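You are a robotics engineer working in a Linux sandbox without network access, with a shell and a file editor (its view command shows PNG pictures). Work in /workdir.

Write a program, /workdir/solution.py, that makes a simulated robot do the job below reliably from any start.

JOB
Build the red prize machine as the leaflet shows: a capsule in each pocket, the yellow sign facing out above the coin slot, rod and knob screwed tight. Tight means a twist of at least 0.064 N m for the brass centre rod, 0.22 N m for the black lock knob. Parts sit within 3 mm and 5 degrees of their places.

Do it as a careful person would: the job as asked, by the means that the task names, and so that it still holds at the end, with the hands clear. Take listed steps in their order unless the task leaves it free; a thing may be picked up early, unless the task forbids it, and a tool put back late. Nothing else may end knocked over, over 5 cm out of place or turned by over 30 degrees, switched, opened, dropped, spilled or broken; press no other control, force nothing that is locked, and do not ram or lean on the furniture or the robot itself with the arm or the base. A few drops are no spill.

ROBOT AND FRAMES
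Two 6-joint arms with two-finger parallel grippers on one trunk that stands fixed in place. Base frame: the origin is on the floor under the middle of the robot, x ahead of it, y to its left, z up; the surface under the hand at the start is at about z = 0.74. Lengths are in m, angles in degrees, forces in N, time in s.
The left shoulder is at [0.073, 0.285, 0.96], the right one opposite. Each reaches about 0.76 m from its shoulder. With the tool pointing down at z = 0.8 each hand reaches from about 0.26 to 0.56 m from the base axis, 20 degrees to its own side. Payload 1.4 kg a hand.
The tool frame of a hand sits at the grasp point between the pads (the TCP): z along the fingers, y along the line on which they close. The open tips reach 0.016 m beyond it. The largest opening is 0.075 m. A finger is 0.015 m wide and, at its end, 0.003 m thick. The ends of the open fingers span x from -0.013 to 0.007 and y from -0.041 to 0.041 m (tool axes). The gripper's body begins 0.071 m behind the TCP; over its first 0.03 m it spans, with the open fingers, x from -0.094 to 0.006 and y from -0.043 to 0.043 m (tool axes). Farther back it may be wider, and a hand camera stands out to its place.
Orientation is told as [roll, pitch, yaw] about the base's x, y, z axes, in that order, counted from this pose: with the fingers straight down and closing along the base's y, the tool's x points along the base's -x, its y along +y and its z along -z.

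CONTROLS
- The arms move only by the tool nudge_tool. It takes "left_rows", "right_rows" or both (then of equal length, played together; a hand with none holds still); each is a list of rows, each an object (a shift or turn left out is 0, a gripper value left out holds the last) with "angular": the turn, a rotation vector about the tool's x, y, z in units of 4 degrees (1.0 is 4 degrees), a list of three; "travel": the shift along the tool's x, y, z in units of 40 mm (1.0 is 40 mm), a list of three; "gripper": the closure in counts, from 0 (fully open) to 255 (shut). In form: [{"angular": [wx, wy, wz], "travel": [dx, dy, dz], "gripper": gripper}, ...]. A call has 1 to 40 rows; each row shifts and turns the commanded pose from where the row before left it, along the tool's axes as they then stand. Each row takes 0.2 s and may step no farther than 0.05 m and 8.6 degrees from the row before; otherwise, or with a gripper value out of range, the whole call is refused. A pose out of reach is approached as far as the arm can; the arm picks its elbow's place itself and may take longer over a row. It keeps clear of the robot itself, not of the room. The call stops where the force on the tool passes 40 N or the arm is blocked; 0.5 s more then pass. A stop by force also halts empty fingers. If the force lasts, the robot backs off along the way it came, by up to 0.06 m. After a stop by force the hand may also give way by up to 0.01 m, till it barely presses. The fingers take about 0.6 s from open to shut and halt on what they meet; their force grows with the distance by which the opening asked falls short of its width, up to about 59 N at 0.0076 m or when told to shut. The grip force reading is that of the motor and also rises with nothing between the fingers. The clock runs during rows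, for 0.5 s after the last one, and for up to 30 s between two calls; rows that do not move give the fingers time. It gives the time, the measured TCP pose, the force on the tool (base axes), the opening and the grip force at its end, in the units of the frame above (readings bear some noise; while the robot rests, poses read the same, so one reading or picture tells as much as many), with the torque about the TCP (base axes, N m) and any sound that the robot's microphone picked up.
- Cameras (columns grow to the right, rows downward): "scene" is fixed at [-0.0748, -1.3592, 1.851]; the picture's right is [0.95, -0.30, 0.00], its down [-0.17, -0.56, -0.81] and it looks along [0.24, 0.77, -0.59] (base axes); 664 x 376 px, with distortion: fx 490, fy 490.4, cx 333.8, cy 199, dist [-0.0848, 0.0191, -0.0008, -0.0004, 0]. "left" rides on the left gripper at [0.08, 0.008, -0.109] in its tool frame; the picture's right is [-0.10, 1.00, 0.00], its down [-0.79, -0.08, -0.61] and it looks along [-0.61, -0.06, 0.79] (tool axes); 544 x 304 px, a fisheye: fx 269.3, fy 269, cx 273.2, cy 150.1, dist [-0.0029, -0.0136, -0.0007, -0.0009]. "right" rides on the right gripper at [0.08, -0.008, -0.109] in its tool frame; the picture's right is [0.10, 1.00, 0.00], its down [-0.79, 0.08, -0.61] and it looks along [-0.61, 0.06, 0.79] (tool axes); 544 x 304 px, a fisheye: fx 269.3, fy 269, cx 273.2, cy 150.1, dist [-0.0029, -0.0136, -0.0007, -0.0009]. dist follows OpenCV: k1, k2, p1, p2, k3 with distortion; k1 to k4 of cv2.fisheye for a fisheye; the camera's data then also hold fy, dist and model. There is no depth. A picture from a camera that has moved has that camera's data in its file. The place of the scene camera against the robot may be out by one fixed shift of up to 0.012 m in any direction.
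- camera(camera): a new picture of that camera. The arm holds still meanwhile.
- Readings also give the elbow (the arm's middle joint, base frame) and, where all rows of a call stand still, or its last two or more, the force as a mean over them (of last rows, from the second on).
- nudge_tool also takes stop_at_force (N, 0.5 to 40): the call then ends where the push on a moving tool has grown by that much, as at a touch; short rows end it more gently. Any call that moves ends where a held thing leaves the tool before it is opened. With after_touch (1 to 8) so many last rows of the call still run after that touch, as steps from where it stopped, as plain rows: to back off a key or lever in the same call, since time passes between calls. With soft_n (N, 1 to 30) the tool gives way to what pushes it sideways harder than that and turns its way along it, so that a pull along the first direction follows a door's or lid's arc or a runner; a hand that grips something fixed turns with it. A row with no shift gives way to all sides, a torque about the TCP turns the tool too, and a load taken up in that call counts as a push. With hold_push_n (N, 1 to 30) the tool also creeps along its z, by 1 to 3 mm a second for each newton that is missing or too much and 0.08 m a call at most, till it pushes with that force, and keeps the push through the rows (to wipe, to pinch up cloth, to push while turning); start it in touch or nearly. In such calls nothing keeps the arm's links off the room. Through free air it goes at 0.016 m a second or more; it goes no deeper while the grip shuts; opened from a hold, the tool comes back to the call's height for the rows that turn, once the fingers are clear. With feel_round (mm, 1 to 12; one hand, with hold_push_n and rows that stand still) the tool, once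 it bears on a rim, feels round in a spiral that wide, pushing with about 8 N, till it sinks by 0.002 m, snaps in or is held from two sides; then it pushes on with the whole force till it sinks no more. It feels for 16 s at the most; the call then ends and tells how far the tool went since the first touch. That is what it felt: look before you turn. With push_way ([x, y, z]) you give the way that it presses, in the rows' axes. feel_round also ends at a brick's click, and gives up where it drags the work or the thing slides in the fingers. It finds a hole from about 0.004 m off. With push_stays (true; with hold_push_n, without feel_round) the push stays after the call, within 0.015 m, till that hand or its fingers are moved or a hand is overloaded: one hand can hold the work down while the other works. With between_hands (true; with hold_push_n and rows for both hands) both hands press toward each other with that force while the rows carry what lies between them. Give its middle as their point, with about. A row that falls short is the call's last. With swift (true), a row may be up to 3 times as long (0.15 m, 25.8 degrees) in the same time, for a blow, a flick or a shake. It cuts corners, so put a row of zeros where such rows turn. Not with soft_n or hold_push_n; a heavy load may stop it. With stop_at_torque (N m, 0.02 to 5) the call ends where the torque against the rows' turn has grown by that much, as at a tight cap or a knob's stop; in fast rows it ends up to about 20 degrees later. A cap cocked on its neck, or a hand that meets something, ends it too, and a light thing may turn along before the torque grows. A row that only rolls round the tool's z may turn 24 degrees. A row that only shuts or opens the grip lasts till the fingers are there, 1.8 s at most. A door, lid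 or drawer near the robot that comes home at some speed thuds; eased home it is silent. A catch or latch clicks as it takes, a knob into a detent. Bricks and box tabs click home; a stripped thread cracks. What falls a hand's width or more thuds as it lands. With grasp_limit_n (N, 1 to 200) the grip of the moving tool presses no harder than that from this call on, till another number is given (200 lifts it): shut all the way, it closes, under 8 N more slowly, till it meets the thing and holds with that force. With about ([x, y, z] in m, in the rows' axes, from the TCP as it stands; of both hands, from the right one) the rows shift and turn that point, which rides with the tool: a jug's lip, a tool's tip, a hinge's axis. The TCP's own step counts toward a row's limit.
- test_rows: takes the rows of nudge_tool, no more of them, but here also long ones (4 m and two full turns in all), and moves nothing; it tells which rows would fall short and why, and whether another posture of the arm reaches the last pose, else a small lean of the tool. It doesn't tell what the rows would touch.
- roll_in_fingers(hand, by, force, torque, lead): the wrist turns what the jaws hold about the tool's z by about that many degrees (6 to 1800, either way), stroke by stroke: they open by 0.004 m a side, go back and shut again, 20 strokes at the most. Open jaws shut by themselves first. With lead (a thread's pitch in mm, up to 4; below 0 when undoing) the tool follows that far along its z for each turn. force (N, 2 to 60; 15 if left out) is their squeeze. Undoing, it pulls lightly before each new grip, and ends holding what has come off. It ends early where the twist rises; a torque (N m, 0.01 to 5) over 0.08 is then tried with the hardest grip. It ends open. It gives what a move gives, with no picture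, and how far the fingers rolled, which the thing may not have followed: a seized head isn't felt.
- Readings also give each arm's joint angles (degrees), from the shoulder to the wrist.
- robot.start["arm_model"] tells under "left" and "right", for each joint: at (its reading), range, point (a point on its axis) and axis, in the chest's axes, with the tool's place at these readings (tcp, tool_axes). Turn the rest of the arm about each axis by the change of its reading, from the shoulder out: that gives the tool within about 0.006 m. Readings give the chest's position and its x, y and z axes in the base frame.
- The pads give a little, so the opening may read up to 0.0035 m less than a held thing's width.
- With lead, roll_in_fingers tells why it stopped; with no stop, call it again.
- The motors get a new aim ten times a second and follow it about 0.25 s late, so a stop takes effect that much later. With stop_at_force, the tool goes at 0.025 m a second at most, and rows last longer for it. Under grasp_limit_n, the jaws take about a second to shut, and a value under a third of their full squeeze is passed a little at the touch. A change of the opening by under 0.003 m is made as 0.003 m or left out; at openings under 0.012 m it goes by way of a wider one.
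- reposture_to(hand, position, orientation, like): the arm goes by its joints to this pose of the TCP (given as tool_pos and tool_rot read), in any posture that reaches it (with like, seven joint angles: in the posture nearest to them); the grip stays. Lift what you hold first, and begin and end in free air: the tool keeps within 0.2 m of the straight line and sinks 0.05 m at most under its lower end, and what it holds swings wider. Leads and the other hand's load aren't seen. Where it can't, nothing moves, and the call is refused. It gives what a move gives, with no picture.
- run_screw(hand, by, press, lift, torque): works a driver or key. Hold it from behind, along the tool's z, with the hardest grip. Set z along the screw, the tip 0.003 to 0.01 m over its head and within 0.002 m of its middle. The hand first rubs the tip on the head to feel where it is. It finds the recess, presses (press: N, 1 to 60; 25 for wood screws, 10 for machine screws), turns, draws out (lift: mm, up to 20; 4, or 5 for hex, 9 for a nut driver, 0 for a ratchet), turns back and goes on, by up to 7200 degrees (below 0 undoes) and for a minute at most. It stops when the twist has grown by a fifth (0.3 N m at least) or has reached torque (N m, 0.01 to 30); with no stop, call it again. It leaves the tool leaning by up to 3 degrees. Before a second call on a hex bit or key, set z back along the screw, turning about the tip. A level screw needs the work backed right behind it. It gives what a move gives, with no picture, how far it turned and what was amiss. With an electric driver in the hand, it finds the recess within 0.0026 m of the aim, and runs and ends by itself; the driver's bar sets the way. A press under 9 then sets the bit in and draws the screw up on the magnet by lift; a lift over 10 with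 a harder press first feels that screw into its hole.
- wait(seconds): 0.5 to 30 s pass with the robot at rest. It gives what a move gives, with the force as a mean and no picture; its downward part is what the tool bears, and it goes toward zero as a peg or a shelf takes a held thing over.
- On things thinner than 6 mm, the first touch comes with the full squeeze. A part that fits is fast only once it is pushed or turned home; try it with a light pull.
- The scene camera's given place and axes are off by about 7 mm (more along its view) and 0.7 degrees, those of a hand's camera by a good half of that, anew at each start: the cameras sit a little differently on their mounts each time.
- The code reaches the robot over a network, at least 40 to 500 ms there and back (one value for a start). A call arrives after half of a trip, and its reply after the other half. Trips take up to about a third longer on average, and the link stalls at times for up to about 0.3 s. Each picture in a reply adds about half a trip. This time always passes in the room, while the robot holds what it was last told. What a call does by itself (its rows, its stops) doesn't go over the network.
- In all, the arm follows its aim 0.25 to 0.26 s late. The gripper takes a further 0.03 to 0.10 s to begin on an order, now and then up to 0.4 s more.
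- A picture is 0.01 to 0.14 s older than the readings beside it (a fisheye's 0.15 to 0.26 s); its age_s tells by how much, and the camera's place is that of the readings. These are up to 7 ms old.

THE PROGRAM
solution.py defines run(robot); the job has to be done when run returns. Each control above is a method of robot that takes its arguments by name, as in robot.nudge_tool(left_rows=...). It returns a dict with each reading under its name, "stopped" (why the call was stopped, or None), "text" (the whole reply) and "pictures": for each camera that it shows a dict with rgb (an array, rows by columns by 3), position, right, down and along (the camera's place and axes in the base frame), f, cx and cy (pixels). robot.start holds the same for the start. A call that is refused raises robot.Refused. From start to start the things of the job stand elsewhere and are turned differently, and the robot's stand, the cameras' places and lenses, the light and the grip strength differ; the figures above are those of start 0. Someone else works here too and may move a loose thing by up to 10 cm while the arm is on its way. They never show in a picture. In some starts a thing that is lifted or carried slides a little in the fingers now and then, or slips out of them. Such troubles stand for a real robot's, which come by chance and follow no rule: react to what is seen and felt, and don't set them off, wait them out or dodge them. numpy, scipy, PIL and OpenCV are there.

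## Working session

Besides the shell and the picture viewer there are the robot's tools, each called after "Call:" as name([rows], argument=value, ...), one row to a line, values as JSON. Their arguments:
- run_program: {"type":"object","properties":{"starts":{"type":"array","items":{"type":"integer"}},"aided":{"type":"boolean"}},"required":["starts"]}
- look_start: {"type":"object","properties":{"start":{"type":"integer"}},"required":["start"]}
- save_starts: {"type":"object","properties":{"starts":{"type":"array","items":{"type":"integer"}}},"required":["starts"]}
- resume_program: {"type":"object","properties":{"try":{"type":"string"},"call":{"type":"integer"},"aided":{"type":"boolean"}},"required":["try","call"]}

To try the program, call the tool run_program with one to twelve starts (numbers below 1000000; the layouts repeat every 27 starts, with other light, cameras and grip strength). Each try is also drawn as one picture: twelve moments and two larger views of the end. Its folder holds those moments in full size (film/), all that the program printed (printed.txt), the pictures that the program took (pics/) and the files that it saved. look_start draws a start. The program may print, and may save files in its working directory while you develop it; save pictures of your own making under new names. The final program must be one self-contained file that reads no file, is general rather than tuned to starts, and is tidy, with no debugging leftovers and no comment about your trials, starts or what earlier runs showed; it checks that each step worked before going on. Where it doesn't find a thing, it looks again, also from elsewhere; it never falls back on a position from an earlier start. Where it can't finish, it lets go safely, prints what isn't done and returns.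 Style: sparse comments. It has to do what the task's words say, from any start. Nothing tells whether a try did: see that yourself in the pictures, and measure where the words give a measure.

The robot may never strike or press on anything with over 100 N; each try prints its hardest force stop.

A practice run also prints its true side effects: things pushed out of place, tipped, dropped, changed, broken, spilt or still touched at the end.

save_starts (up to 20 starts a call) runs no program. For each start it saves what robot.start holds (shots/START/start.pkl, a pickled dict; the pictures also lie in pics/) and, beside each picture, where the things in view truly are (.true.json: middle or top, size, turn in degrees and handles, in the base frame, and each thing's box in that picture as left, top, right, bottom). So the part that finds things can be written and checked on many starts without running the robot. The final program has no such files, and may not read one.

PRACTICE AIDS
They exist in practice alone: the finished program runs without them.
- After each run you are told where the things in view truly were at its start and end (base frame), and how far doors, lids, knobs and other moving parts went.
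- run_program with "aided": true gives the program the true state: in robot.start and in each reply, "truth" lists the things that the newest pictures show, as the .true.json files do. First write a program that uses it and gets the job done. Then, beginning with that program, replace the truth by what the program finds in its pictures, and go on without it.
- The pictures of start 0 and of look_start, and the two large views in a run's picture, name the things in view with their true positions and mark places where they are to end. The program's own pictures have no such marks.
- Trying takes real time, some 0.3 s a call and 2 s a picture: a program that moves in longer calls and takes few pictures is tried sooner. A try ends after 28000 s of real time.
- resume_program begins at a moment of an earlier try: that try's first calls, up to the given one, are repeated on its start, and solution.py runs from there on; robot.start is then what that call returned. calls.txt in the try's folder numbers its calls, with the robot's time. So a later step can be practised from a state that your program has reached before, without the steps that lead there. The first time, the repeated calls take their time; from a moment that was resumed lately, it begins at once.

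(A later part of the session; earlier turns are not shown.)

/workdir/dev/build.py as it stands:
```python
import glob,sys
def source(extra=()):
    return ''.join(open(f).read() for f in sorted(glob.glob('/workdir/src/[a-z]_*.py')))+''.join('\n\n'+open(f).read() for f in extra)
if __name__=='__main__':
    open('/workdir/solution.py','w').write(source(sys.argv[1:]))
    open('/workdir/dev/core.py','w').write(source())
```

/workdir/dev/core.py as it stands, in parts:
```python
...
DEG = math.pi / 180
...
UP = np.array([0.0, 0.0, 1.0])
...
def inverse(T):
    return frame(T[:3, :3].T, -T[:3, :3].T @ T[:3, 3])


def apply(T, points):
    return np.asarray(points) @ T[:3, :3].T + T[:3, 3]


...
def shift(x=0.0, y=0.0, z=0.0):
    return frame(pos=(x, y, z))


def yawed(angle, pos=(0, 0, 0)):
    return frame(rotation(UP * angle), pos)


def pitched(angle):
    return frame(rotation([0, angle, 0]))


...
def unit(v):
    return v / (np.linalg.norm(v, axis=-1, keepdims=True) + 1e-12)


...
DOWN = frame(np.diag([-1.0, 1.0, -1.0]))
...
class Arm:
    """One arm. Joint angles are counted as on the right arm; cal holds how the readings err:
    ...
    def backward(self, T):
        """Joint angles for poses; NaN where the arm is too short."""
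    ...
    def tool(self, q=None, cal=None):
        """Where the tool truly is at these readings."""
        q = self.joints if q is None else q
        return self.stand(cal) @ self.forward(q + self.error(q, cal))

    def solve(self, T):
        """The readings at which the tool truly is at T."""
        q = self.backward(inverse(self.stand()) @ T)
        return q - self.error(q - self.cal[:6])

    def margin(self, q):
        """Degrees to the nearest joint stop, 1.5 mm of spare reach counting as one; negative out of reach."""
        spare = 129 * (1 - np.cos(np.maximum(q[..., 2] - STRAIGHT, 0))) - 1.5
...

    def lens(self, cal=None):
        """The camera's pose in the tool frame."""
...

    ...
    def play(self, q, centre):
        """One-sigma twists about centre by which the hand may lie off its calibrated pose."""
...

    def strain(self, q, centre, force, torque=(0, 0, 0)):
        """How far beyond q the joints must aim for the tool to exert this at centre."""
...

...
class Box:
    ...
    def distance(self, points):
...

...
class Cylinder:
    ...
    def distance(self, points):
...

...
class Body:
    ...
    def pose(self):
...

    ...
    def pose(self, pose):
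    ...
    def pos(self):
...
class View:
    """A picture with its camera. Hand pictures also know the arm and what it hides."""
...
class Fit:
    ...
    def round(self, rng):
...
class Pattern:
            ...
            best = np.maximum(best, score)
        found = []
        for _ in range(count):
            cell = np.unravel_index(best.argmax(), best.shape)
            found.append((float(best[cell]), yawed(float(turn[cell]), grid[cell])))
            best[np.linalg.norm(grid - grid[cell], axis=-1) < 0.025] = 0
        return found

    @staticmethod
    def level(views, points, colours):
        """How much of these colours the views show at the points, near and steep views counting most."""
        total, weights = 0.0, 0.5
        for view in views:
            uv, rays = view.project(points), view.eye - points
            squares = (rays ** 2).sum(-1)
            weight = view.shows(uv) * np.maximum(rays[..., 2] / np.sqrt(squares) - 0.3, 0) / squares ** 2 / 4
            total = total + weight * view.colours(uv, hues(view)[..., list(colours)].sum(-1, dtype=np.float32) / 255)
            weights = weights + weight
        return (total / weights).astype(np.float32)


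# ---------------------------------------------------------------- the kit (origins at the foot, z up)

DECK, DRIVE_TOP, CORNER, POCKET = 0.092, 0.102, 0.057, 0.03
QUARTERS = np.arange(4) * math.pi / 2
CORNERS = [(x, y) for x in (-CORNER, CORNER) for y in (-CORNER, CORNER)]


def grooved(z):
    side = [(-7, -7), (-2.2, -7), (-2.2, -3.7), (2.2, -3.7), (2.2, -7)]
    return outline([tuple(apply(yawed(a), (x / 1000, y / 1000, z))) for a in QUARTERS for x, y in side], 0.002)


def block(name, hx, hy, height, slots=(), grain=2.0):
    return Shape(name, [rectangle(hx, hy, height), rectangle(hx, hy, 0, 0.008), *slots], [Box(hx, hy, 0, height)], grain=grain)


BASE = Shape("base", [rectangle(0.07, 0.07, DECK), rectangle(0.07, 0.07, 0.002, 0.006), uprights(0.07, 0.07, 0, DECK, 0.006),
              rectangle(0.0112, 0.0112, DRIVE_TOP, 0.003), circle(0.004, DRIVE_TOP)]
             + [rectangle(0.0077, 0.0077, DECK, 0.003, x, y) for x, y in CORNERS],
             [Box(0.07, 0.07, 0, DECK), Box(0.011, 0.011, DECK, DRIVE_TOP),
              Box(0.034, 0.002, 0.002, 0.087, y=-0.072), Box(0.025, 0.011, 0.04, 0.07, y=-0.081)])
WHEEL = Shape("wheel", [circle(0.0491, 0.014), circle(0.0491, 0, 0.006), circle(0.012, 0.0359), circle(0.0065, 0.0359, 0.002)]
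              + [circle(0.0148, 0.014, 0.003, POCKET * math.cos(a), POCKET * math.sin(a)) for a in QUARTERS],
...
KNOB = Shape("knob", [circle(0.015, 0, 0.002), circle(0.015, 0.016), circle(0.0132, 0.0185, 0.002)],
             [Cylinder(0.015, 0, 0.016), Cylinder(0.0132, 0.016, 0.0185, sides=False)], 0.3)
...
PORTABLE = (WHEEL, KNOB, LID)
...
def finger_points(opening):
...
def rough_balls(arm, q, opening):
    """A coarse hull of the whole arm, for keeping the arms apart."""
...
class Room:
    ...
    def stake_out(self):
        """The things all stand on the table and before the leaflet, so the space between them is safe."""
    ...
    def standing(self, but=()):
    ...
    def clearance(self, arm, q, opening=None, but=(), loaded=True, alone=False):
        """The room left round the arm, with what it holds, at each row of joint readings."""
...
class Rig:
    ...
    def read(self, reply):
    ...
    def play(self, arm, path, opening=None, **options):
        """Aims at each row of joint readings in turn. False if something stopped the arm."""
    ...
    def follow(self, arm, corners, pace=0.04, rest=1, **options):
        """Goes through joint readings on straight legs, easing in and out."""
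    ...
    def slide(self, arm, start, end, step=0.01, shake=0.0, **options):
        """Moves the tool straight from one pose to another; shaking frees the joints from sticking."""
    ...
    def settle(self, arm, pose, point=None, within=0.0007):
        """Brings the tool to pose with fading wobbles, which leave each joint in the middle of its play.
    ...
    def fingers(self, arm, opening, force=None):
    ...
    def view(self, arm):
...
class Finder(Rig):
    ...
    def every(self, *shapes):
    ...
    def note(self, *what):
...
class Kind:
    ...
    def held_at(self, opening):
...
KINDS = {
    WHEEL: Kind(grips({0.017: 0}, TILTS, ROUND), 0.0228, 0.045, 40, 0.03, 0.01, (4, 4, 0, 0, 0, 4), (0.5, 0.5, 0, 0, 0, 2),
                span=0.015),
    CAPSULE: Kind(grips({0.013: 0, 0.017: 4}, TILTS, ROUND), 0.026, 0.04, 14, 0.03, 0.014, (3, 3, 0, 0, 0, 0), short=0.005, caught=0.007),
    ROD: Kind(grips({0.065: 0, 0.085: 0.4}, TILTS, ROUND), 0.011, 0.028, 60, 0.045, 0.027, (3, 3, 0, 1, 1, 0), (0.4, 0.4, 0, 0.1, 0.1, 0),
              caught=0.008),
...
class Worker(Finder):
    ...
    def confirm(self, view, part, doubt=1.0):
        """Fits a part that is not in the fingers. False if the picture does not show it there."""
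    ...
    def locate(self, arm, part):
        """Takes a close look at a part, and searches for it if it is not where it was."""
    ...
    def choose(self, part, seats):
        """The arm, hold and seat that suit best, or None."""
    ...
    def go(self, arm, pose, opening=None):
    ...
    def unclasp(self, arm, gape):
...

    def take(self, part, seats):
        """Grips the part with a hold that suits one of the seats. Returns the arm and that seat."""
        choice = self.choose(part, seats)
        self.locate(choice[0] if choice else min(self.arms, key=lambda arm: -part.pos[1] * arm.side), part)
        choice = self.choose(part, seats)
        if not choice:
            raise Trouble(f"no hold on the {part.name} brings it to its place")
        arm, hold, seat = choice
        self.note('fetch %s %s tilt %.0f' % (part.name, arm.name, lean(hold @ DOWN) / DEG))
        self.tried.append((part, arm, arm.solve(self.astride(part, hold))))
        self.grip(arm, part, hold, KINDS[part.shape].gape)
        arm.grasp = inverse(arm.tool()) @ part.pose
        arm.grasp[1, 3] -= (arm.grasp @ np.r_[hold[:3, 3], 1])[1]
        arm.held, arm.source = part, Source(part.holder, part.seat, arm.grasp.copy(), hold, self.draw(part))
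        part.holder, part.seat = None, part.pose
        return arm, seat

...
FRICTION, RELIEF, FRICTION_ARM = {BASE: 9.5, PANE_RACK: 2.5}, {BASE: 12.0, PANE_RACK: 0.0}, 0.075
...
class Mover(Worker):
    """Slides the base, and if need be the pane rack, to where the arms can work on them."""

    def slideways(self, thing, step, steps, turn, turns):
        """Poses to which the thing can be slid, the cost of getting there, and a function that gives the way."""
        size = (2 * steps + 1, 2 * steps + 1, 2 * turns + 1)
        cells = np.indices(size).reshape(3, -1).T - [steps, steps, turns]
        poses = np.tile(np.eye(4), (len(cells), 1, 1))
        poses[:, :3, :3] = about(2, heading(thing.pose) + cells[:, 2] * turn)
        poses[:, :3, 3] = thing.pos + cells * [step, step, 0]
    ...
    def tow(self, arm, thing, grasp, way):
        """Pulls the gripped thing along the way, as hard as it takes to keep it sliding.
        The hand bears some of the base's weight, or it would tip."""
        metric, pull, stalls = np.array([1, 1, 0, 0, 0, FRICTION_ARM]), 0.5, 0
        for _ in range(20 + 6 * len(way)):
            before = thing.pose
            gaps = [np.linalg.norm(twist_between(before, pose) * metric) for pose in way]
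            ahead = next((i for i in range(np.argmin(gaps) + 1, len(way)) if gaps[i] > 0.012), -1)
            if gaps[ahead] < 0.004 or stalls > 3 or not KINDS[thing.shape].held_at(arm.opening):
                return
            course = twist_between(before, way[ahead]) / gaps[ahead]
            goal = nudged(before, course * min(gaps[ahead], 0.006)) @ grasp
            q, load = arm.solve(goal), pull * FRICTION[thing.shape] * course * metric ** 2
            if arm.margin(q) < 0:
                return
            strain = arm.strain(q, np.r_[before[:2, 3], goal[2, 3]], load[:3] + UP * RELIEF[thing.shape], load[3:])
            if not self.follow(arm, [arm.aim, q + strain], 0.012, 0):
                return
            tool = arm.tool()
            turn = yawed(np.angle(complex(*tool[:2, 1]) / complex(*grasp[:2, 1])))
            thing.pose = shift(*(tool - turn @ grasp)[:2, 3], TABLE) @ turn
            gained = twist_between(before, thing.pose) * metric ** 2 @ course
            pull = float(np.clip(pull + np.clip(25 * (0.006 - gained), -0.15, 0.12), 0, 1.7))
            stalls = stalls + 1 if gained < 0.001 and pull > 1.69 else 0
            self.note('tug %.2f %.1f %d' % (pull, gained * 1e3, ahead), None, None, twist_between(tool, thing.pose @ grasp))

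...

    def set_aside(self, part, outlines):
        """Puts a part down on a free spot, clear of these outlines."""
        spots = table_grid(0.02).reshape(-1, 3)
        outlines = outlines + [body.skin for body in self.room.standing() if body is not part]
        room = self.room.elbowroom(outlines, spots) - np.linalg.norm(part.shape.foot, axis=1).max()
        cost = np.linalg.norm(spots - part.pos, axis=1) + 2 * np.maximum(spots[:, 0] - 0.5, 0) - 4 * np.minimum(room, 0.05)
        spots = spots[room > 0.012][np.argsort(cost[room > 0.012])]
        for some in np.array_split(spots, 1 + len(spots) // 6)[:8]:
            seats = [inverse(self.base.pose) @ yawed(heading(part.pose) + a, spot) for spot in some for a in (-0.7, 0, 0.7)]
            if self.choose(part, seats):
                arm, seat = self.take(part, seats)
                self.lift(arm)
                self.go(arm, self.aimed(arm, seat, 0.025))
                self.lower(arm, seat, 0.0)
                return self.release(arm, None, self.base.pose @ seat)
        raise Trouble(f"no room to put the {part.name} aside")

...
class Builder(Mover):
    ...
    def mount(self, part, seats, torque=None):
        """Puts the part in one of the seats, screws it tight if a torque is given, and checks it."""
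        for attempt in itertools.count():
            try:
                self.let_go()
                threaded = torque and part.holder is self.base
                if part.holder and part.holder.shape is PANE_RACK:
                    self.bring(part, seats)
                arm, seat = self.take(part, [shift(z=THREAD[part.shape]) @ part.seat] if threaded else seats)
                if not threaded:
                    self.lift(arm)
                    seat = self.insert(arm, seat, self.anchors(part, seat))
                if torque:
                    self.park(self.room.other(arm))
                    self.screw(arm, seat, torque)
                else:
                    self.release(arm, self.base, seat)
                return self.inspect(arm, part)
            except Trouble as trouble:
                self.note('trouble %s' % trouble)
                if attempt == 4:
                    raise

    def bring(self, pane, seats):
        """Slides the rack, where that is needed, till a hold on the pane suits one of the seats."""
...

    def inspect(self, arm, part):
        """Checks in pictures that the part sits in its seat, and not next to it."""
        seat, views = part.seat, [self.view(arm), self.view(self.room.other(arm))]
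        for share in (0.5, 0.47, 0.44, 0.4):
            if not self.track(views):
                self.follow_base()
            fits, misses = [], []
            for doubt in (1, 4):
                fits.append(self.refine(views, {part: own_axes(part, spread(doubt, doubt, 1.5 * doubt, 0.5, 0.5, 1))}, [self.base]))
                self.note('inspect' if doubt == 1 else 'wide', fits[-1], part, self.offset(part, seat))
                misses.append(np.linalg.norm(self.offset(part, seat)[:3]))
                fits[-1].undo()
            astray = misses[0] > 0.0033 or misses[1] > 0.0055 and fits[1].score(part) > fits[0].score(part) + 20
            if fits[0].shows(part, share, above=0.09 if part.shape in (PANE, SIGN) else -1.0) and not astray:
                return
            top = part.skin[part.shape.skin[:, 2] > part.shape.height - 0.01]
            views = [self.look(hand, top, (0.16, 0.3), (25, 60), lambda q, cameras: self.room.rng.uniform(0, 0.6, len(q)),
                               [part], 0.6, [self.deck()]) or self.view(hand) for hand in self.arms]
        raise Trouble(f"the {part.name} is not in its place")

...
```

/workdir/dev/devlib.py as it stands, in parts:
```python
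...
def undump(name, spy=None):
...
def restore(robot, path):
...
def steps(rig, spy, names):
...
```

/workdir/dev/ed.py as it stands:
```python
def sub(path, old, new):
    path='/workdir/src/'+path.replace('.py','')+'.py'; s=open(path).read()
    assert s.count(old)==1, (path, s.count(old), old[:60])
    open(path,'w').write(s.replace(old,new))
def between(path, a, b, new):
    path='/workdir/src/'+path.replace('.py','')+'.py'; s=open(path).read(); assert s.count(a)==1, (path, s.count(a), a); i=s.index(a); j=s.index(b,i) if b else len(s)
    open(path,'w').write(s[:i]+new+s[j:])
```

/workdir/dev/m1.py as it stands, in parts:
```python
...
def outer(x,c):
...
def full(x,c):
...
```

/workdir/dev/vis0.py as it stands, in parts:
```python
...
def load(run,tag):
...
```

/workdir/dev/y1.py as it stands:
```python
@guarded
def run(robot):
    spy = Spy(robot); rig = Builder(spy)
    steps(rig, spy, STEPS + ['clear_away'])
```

```bash
cd /workdir && sed -n 1,75p src/c_vis.py; cat > /tmp/r2.py <<'E'
exec(open('/workdir/dev/core.py').read()); exec(open('/workdir/dev/devlib.py').read())
import json
n,r=undump('/workdir/runs/031_start73/ck_lid.pkl'); arm=r.right
def ray(name,u):
    d=json.load(open(f'/workdir/runs/031_start73/pics/{name}_right.json')); d['rgb']=cv2.imread(f'/workdir/runs/031_start73/pics/{name}_right.png')[:,:,::-1].copy()
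    v=View(d); T=arm.tool(arm.backward(v.pose@inverse(arm.mount)))@arm.lens()
    K=np.array([[d['f'],0,d['cx']],[0,d['fy'],d['cy']],[0,0,1.]]); p=cv2.fisheye.undistortPoints(np.array([[u]],float),K,np.array(d['dist']))[0,0]
    return T[:3,3],T[:3,:3]@np.r_[p,1]
def hit(name,u,ax=2,val=.74):
    e,d=ray(name,u); return (e+d*(val-e[ax])/d[ax])*1e3
f=lambda x,y:(x/1.4-544,y/1.4-304)
print('front',hit('830',f(1214,665)),'back',hit('830',f(1052,472)),'knob',hit('830',f(1161,525),2,.758))
g=lambda x,y:(x/1.4-544,y/1.4)
print('front',hit('066',g(1086,166)),'left',hit('066',g(1362,48)))
for p in ((900,684),(780,684)): print('edge',hit('830',f(*p),1,-0.148))
E
python3 /tmp/r2.py
```

```text
# ---------------------------------------------------------------- shapes

def line(a, b, step=0.004):
    """Edge samples: rows of a point and the edge's direction."""
    a, b = np.array(a, float), np.array(b, float)
    n = max(2, round(np.linalg.norm(b - a) / step))
    along = (np.arange(n)[:, None] + 1) / (n + 1)
    return np.hstack([a + (b - a) * along, np.tile(unit(b - a), (n, 1))])


def outline(corners, step=0.004):
    return np.vstack([line(a, b, step) for a, b in zip(corners, corners[1:] + corners[:1])])


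def rectangle(hx, hy, z, step=0.004, x=0.0, y=0.0):
    return outline([(x - hx, y - hy, z), (x + hx, y - hy, z), (x + hx, y + hy, z), (x - hx, y + hy, z)], step)


def uprights(hx, hy, z0, z1, step=0.004):
    return np.vstack([line((x, y, z0), (x, y, z1), step) for x in (-hx, hx) for y in (-hy, hy)])


def circle(radius, z, step=0.003, x=0.0, y=0.0):
    a = np.linspace(0, 2 * math.pi, max(8, round(2 * math.pi * radius / step)), endpoint=False)
    return np.c_[x + radius * np.cos(a), y + radius * np.sin(a), z + 0 * a, -np.sin(a), np.cos(a), 0 * a]


class Box:
    def __init__(self, hx, hy, z0, z1, x=0.0, y=0.0, clear=False):
        self.centre = np.array([x, y, (z0 + z1) / 2])
        self.half = np.array([hx, hy, (z1 - z0) / 2])
        self.clear = clear

    def distance(self, points):
        d = np.abs(points - self.centre) - self.half
        return np.linalg.norm(np.maximum(d, 0), axis=-1) + np.minimum(d.max(-1), 0)

    def hides(self, eye, points, grow):
        d = points - eye
        d[np.abs(d) < 1e-9] = 1e-9
        a, b = (self.centre - self.half - grow - eye) / d, (self.centre + self.half + grow - eye) / d
        near, far = np.minimum(a, b).max(1), np.maximum(a, b).min(1)
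        return (near < far) & (near < 1) & (far > 0)

    def contour(self, eye):
        return np.zeros((0, 6))

    def skin(self):
        steps = [np.linspace(-1, 1, 2 + int(h / 0.008)) for h in self.half]
        grid = np.array(list(itertools.product(*steps)))
        return self.centre + self.half * grid[(np.abs(grid) > 0.999).sum(1) > 1]


class Cylinder:
    def __init__(self, radius, z0, z1, sides=True, clear=False):
        self.radius, self.z0, self.z1, self.sides, self.clear = radius, z0, z1, sides, clear

    def distance(self, points):
        d = np.stack([np.hypot(points[..., 0], points[..., 1]) - self.radius,
                      np.maximum(self.z0 - points[..., 2], points[..., 2] - self.z1)], -1)
        return np.linalg.norm(np.maximum(d, 0), axis=-1) + np.minimum(d.max(-1), 0)

    def hides(self, eye, points, grow):
        d = points - eye
        d[np.abs(d) < 1e-9] = 1e-9
        a, b = (d[:, :2] ** 2).sum(1), d[:, :2] @ eye[:2]
        disc = b * b - a * (eye[:2] @ eye[:2] - (self.radius + grow) ** 2)
        root = np.sqrt(np.maximum(disc, 0))
        low, high = (self.z0 - grow - eye[2]) / d[:, 2], (self.z1 + grow - eye[2]) / d[:, 2]
        near = np.maximum((-b - root) / a, np.minimum(low, high))
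        far = np.minimum((-b + root) / a, np.maximum(low, high))
        return (disc > 0) & (near < far) & (near < 1) & (far > 0)

front [ 684.88 -136.65  740.  ] back [ 875.02 -128.43  740.  ] knob [ 769.11 -191.18  758.  ]
front [ 677.36 -134.04  740.  ] left [673.59 291.3  740.  ]
edge [ 772.41 -148.    908.56]
edge [ 804.95 -148.    966.62]
```

```bash
cd /workdir && cat > /tmp/e.py <<'E'
exec(open('/workdir/dev/ed.py').read())
sub('i_move','''    def set_aside(self, part, outlines):''','''    @staticmethod
    def hook(arm, part, tilt, inward=0.0):
        """The tool's pose with the back of the shut fingers on the part's far edge, that much nearer to the arm."""
        bearing = math.atan2(*(part.pos - arm.foot)[1::-1])
        edge = yawed(bearing, part.pos) @ shift(KINDS[part.shape].width / 2 - inward, 0, part.shape.height)
        sideways = yawed(-arm.side * math.pi / 2) @ shift(0.002, -0.0055 * arm.side, -0.009)
        return edge @ pitched(3 * inward - tilt * DEG) @ DOWN @ sideways

    def rake(self, arm, part):
        """Draws a part that lies too far out for any hold toward the arm."""
        self.locate(arm, part)
        tilt = next((t for t in range(44, 68, 2) if arm.margin(arm.solve(self.hook(arm, part, t))) > 3), 68)
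        above = shift(z=0.025) @ self.hook(arm, part, tilt)
        entry = above @ shift(z=-0.12)
        self.go(arm, entry, 0)
        self.slide(arm, entry, above)
        self.settle(arm, above, within=0.0015)
        self.confirm(self.view(arm), part, 0.6)
        inward = np.r_[np.zeros(8), np.linspace(0, 0.07, 24)]
        tools = np.array([self.hook(arm, part, tilt, by) for by in inward])
        q, out = arm.solve(tools), unit((part.pos - arm.foot) * [1, 1, 0])
        raked = np.c_[part.middle - np.outer(inward, out), np.full(len(q), part.shape.size)]
        gaps = self.room.gaps(np.concatenate([rough_balls(arm, q, 0), raked[:, None]], 1), self.room.standing([part]))
        count = int(np.cumprod((gaps > 0) & (arm.margin(q) > 0)).sum())
        self.note('rake tilt %d count %d' % (tilt, count))
        if count > 10:
            loads = (1.5 + part.shape.weight) * (UP + np.outer(inward > 0, out))
            path = [joints + arm.strain(joints, tool[:3, 3], -load) for joints, tool, load in zip(q, tools, loads)]
            self.play(arm, np.vstack([np.linspace(arm.aim, path[0], 9)[1:], path[8:count]]))
            part.pose = shift(*-inward[count - 1] * out) @ part.pose
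            entry = shift(z=0.06) @ tools[count - 1] @ shift(z=-0.06)
            self.follow(arm, [arm.aim, arm.solve(shift(z=0.035) @ tools[count - 1])], 0.01)
        self.slide(arm, arm.tool(), entry)

    def set_aside(self, part, outlines):''')
sub('j_job','''                    self.bring(part, seats)
''','''                    self.bring(part, seats)
                elif part.holder is None and part.shape in PORTABLE:
                    self.draw_in(part, seats)
''')
sub('j_job','''    def inspect(self, arm, part):''','''    def draw_in(self, part, seats):
        """Rakes a far part in till a hold on it suits one of the seats."""
        arm = self.nearer(part)
        for _ in range(3):
            if np.linalg.norm((part.pos - arm.foot)[:2]) > 0.57 and not self.choose(part, seats):
                self.rake(arm, part)

    def inspect(self, arm, part):''')
sub('h_work','''        self.locate(choice[0] if choice else min(self.arms, key=lambda arm: -part.pos[1] * arm.side), part)''','''        self.locate(choice[0] if choice else self.nearer(part), part)''')
sub('h_work','''    def take(self, part, seats):''','''    def nearer(self, part):
        return self.left if part.pos[1] > 0 else self.right

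    def take(self, part, seats):''')
sub('i_move','''    """Slides the base, and if need be the pane rack, to where the arms can work on them."""''','''    """Slides the base, and if need be the pane rack or a far part, to where the arms can work on them."""''')
# re-seat the fingers while towing
sub('i_move','''        The hand bears some of the base's weight, or it would tip."""
        metric, pull, stalls = np.array([1, 1, 0, 0, 0, FRICTION_ARM]), 0.5, 0
        for _ in range(20 + 6 * len(way)):
            before = thing.pose
''','''        The hand bears some of the base's weight, or it would tip, and grips anew before it creeps off."""
        kind, metric = KINDS[thing.shape], np.array([1, 1, 0, 0, 0, FRICTION_ARM])
        pull, stalls, gripped = 0.5, 0, 0
        for tug in range(20 + 6 * len(way)):
            before = thing.pose
''')
sub('i_move','''            if gaps[ahead] < 0.004 or stalls > 3 or not KINDS[thing.shape].held_at(arm.opening):
                return
''','''            if gaps[ahead] < 0.004 or stalls > 3:
                return
            if thing is self.base and tug > gripped + 9 and 0.0045 < (arm.tool() - before @ grasp)[2, 3] < 0.009:
                self.follow(arm, [arm.aim, arm.joints], 0.012)
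                self.unclasp(arm, kind.width + 0.01)
                self.settle(arm, before @ grasp, within=0.0015)
                self.fingers(arm, 0, kind.force)
                pull, gripped = 0.85 * pull, tug
                self.note('regrip')
            if not kind.held_at(arm.opening):
                return
''')
E
python3 /tmp/e.py && python3 dev/build.py && cat > /tmp/r3.py <<'E'
exec(open('/workdir/dev/core.py').read()); exec(open('/workdir/dev/devlib.py').read())
n,r=undump('/workdir/runs/031_start73/ck_lid.pkl'); r.room.stake_out()
k=r.every(KNOB)[0]; arm=r.right; print(r.room.wall,k.shape.size,k.shape.height)
k.pose=shift(.769,-.191,.74)
for t in range(54,70,2):
    T=r.hook(arm,k,t); fp=apply(T,finger_points(0)[:,:3])
    print(t,arm.margin(arm.solve(T)),k.distance(fp).min()*1e3,(fp[:8].mean(0)-k.pos)*1e3,apply(T,(0.084,0,-0.118))*1e3, r.room.clearance(arm,arm.solve(shift(z=.025)@T@shift(z=-.12)),0)*1e3)
for a in r.arms:
    k.pose=shift(.769,.191*a.side,.74); T=r.hook(a,k,62); fp=apply(T,finger_points(0)[:,:3]); print(k.distance(fp).min()*1e3,apply(T,(0.084,0,-0.118))*1e3)
    print([round(float(a.margin(a.solve(r.hook(a,k,62,i)))),1) for i in np.linspace(0,.07,12)])
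E
python3 /tmp/r3.py
```

```text
0.6264343864094496 0.01762278354857711 0.0185
54 -90.0 1.6526098963751779 [18.8   5.29 19.27] [ 671.91 -118.92  837.6 ] [-37.34]
56 -1.0 1.6412598307817001 [18.77  5.29 19.44] [ 669.24 -119.33  834.08] [-35.78]
58 0.8120121403156754 1.6295572859265635 [18.74  5.28 19.61] [ 666.69 -119.72  830.46] [-34.36]
60 3.1442006555156365 1.6175090172732338 [18.7   5.28 19.78] [ 664.27 -120.09  826.76] [-33.07]
62 5.204893580558623 1.6051220775947714 [18.65  5.27 19.95] [ 661.98 -120.44  822.98] [-31.92]
64 6.986353917380851 1.5924038251933001 [18.6   5.26 20.11] [ 659.83 -120.77  819.12] [-30.9]
66 8.484557247242718 1.4768383150665816 [18.54  5.25 20.27] [ 657.8  -121.08  815.18] [-30.02]
68 9.696744214217 1.2314703720611337 [18.47  5.24 20.43] [ 655.92 -121.38  811.17] [-29.28]
1.6051220775947714 [661.98 120.44 822.98]
[11.0, 14.0, 16.8, 19.6, 22.3, 24.9, 27.4, 28.6, 28.7, 28.8, 28.9, 28.9]
1.6051220775947714 [ 661.98 -120.44  822.98]
[5.2, 8.2, 11.0, 13.8, 16.5, 19.1, 21.6, 24.1, 26.4, 28.7, 30.9, 32.2]
```

```bash
cd /workdir && cat > /tmp/e.py <<'E'
exec(open('/workdir/dev/ed.py').read())
sub('i_move','''        entry = above @ shift(z=-0.12)
''','''        entry = above @ shift(z=-max(0.04, part.pos[0] - self.room.wall + 0.04))
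''')
E
python3 /tmp/e.py && cat > dev/x19.py <<'E'
@guarded
def run(robot):
    spy, rig = restore(robot, '/workdir/runs/031_start73/ck_lid.pkl')
    rig.room.wall = 0.67
    for a in rig.arms: a.__dict__.setdefault('adrift', False)
    steps(rig, spy, ['knob', 'clear_away'])
E
python3 dev/build.py dev/devlib.py dev/x19.py; python3 - <<'E'
exec(open('/workdir/dev/core.py').read()); exec(open('/workdir/dev/devlib.py').read())
n,r=undump('/workdir/runs/031_start73/ck_lid.pkl')
print(sorted(r.__dict__), sorted(r.right.__dict__), sorted(Arm('left').__dict__), sorted(r.room.__dict__))
E
grep -l restore dev/*.py; grep -h "restore(" dev/x*.py | head -3
```

```text
['arms', 'base', 'belief', 'calibrated', 'doubt', 'home', 'left', 'right', 'robot', 'room', 'tried'] ['adrift', 'aim', 'cal', 'command', 'foot', 'grasp', 'held', 'joints', 'lag', 'mount', 'mounts', 'name', 'opening', 'range', 'side', 'source', 'window'] ['adrift', 'aim', 'cal', 'command', 'foot', 'grasp', 'held', 'joints', 'mount', 'mounts', 'name', 'opening', 'range', 'side', 'source', 'window'] ['arms', 'bodies', 'bounds', 'floor', 'rng', 'wall']
dev/devlib.py
dev/x10.py
dev/x11.py
dev/x12.py
dev/x13.py
dev/x14.py
dev/x19.py
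dev/x2.py
dev/x3.py
dev/x4.py
dev/x5.py
dev/x6.py
dev/x7.py
dev/x8.py
dev/x9.py
    spy, rig = restore(robot, '/workdir/runs/018_start0/ck_postin.pkl')
    spy, rig = restore(robot, '/workdir/runs/019_start0/ck_posts.pkl')
    spy, rig = restore(robot, '/workdir/runs/019_start0/ck_posts.pkl')
```

Call:
resume_program(try="031_start73", call=757, aided=true)

```text
start 73: the program ran to its end; ended at 2412 s after 145 calls; force stops 0; side effects: none; picture: runs/033_start73/film.png
truly, at the start (base frame, m): prize machine base middle [0.465, -0.042, 0.791], turned 97.0 degrees; pocket wheel middle [0.536, 0.115, 0.758], turned -160.0 degrees; yellow capsule middle [0.392, 0.305, 0.76], turned -125.0 degrees; yellow capsule middle [0.364, 0.267, 0.76], turned -125.0 degrees; yellow capsule middle [0.337, 0.229, 0.76], turned -125.0 degrees; yellow capsule middle [0.31, 0.191, 0.76], turned -125.0 degrees; corner post middle [0.304, -0.194, 0.807], turned -74.0 degrees; corner post middle [0.314, -0.229, 0.807], turned -74.0 degrees; corner post middle [0.325, -0.263, 0.807], turned -74.0 degrees; corner post middle [0.335, -0.298, 0.807], turned -74.0 degrees; sign pane middle [0.454, -0.238, 0.795], turned -109.0 degrees; plain pane middle [0.489, -0.25, 0.795], turned -109.0 degrees; plain pane middle [0.523, -0.261, 0.795], turned -109.0 degrees; plain pane middle [0.557, -0.273, 0.795], turned -109.0 degrees; prize machine lid middle [0.555, 0.338, 0.754], turned -14.0 degrees; brass centre rod middle [0.345, -0.333, 0.811], turned -74.0 degrees
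truly, at the end (base frame, m): prize machine base middle [0.351, -0.038, 0.791], turned 177.0 degrees; pocket wheel middle [0.351, -0.049, 0.85], turned 175.0 degrees; yellow capsule middle [0.322, -0.046, 0.848], turned -125.0 degrees; yellow capsule middle [0.348, -0.079, 0.848], turned -127.0 degrees; yellow capsule middle [0.38, -0.051, 0.848], turned 148.0 degrees; yellow capsule middle [0.352, -0.019, 0.848], turned -124.0 degrees; corner post middle [0.291, -0.103, 0.87], turned -93.0 degrees; corner post middle [0.297, 0.011, 0.87], turned 87.0 degrees; corner post middle [0.405, -0.109, 0.87], turned -3.0 degrees; corner post middle [0.411, 0.005, 0.87], turned -3.0 degrees; sign pane middle [0.354, 0.008, 0.882], turned 177.0 degrees; plain pane middle [0.408, -0.052, 0.882], turned -93.0 degrees; plain pane middle [0.294, -0.046, 0.882], turned -93.0 degrees; plain pane middle [0.348, -0.106, 0.882], turned 177.0 degrees; prize machine lid middle [0.351, -0.05, 0.94], turned -93.0 degrees; brass centre rod middle [0.351, -0.049, 0.901], turned 94.0 degrees
[ck clear_away call 902 t=2412 cpu=7]
```

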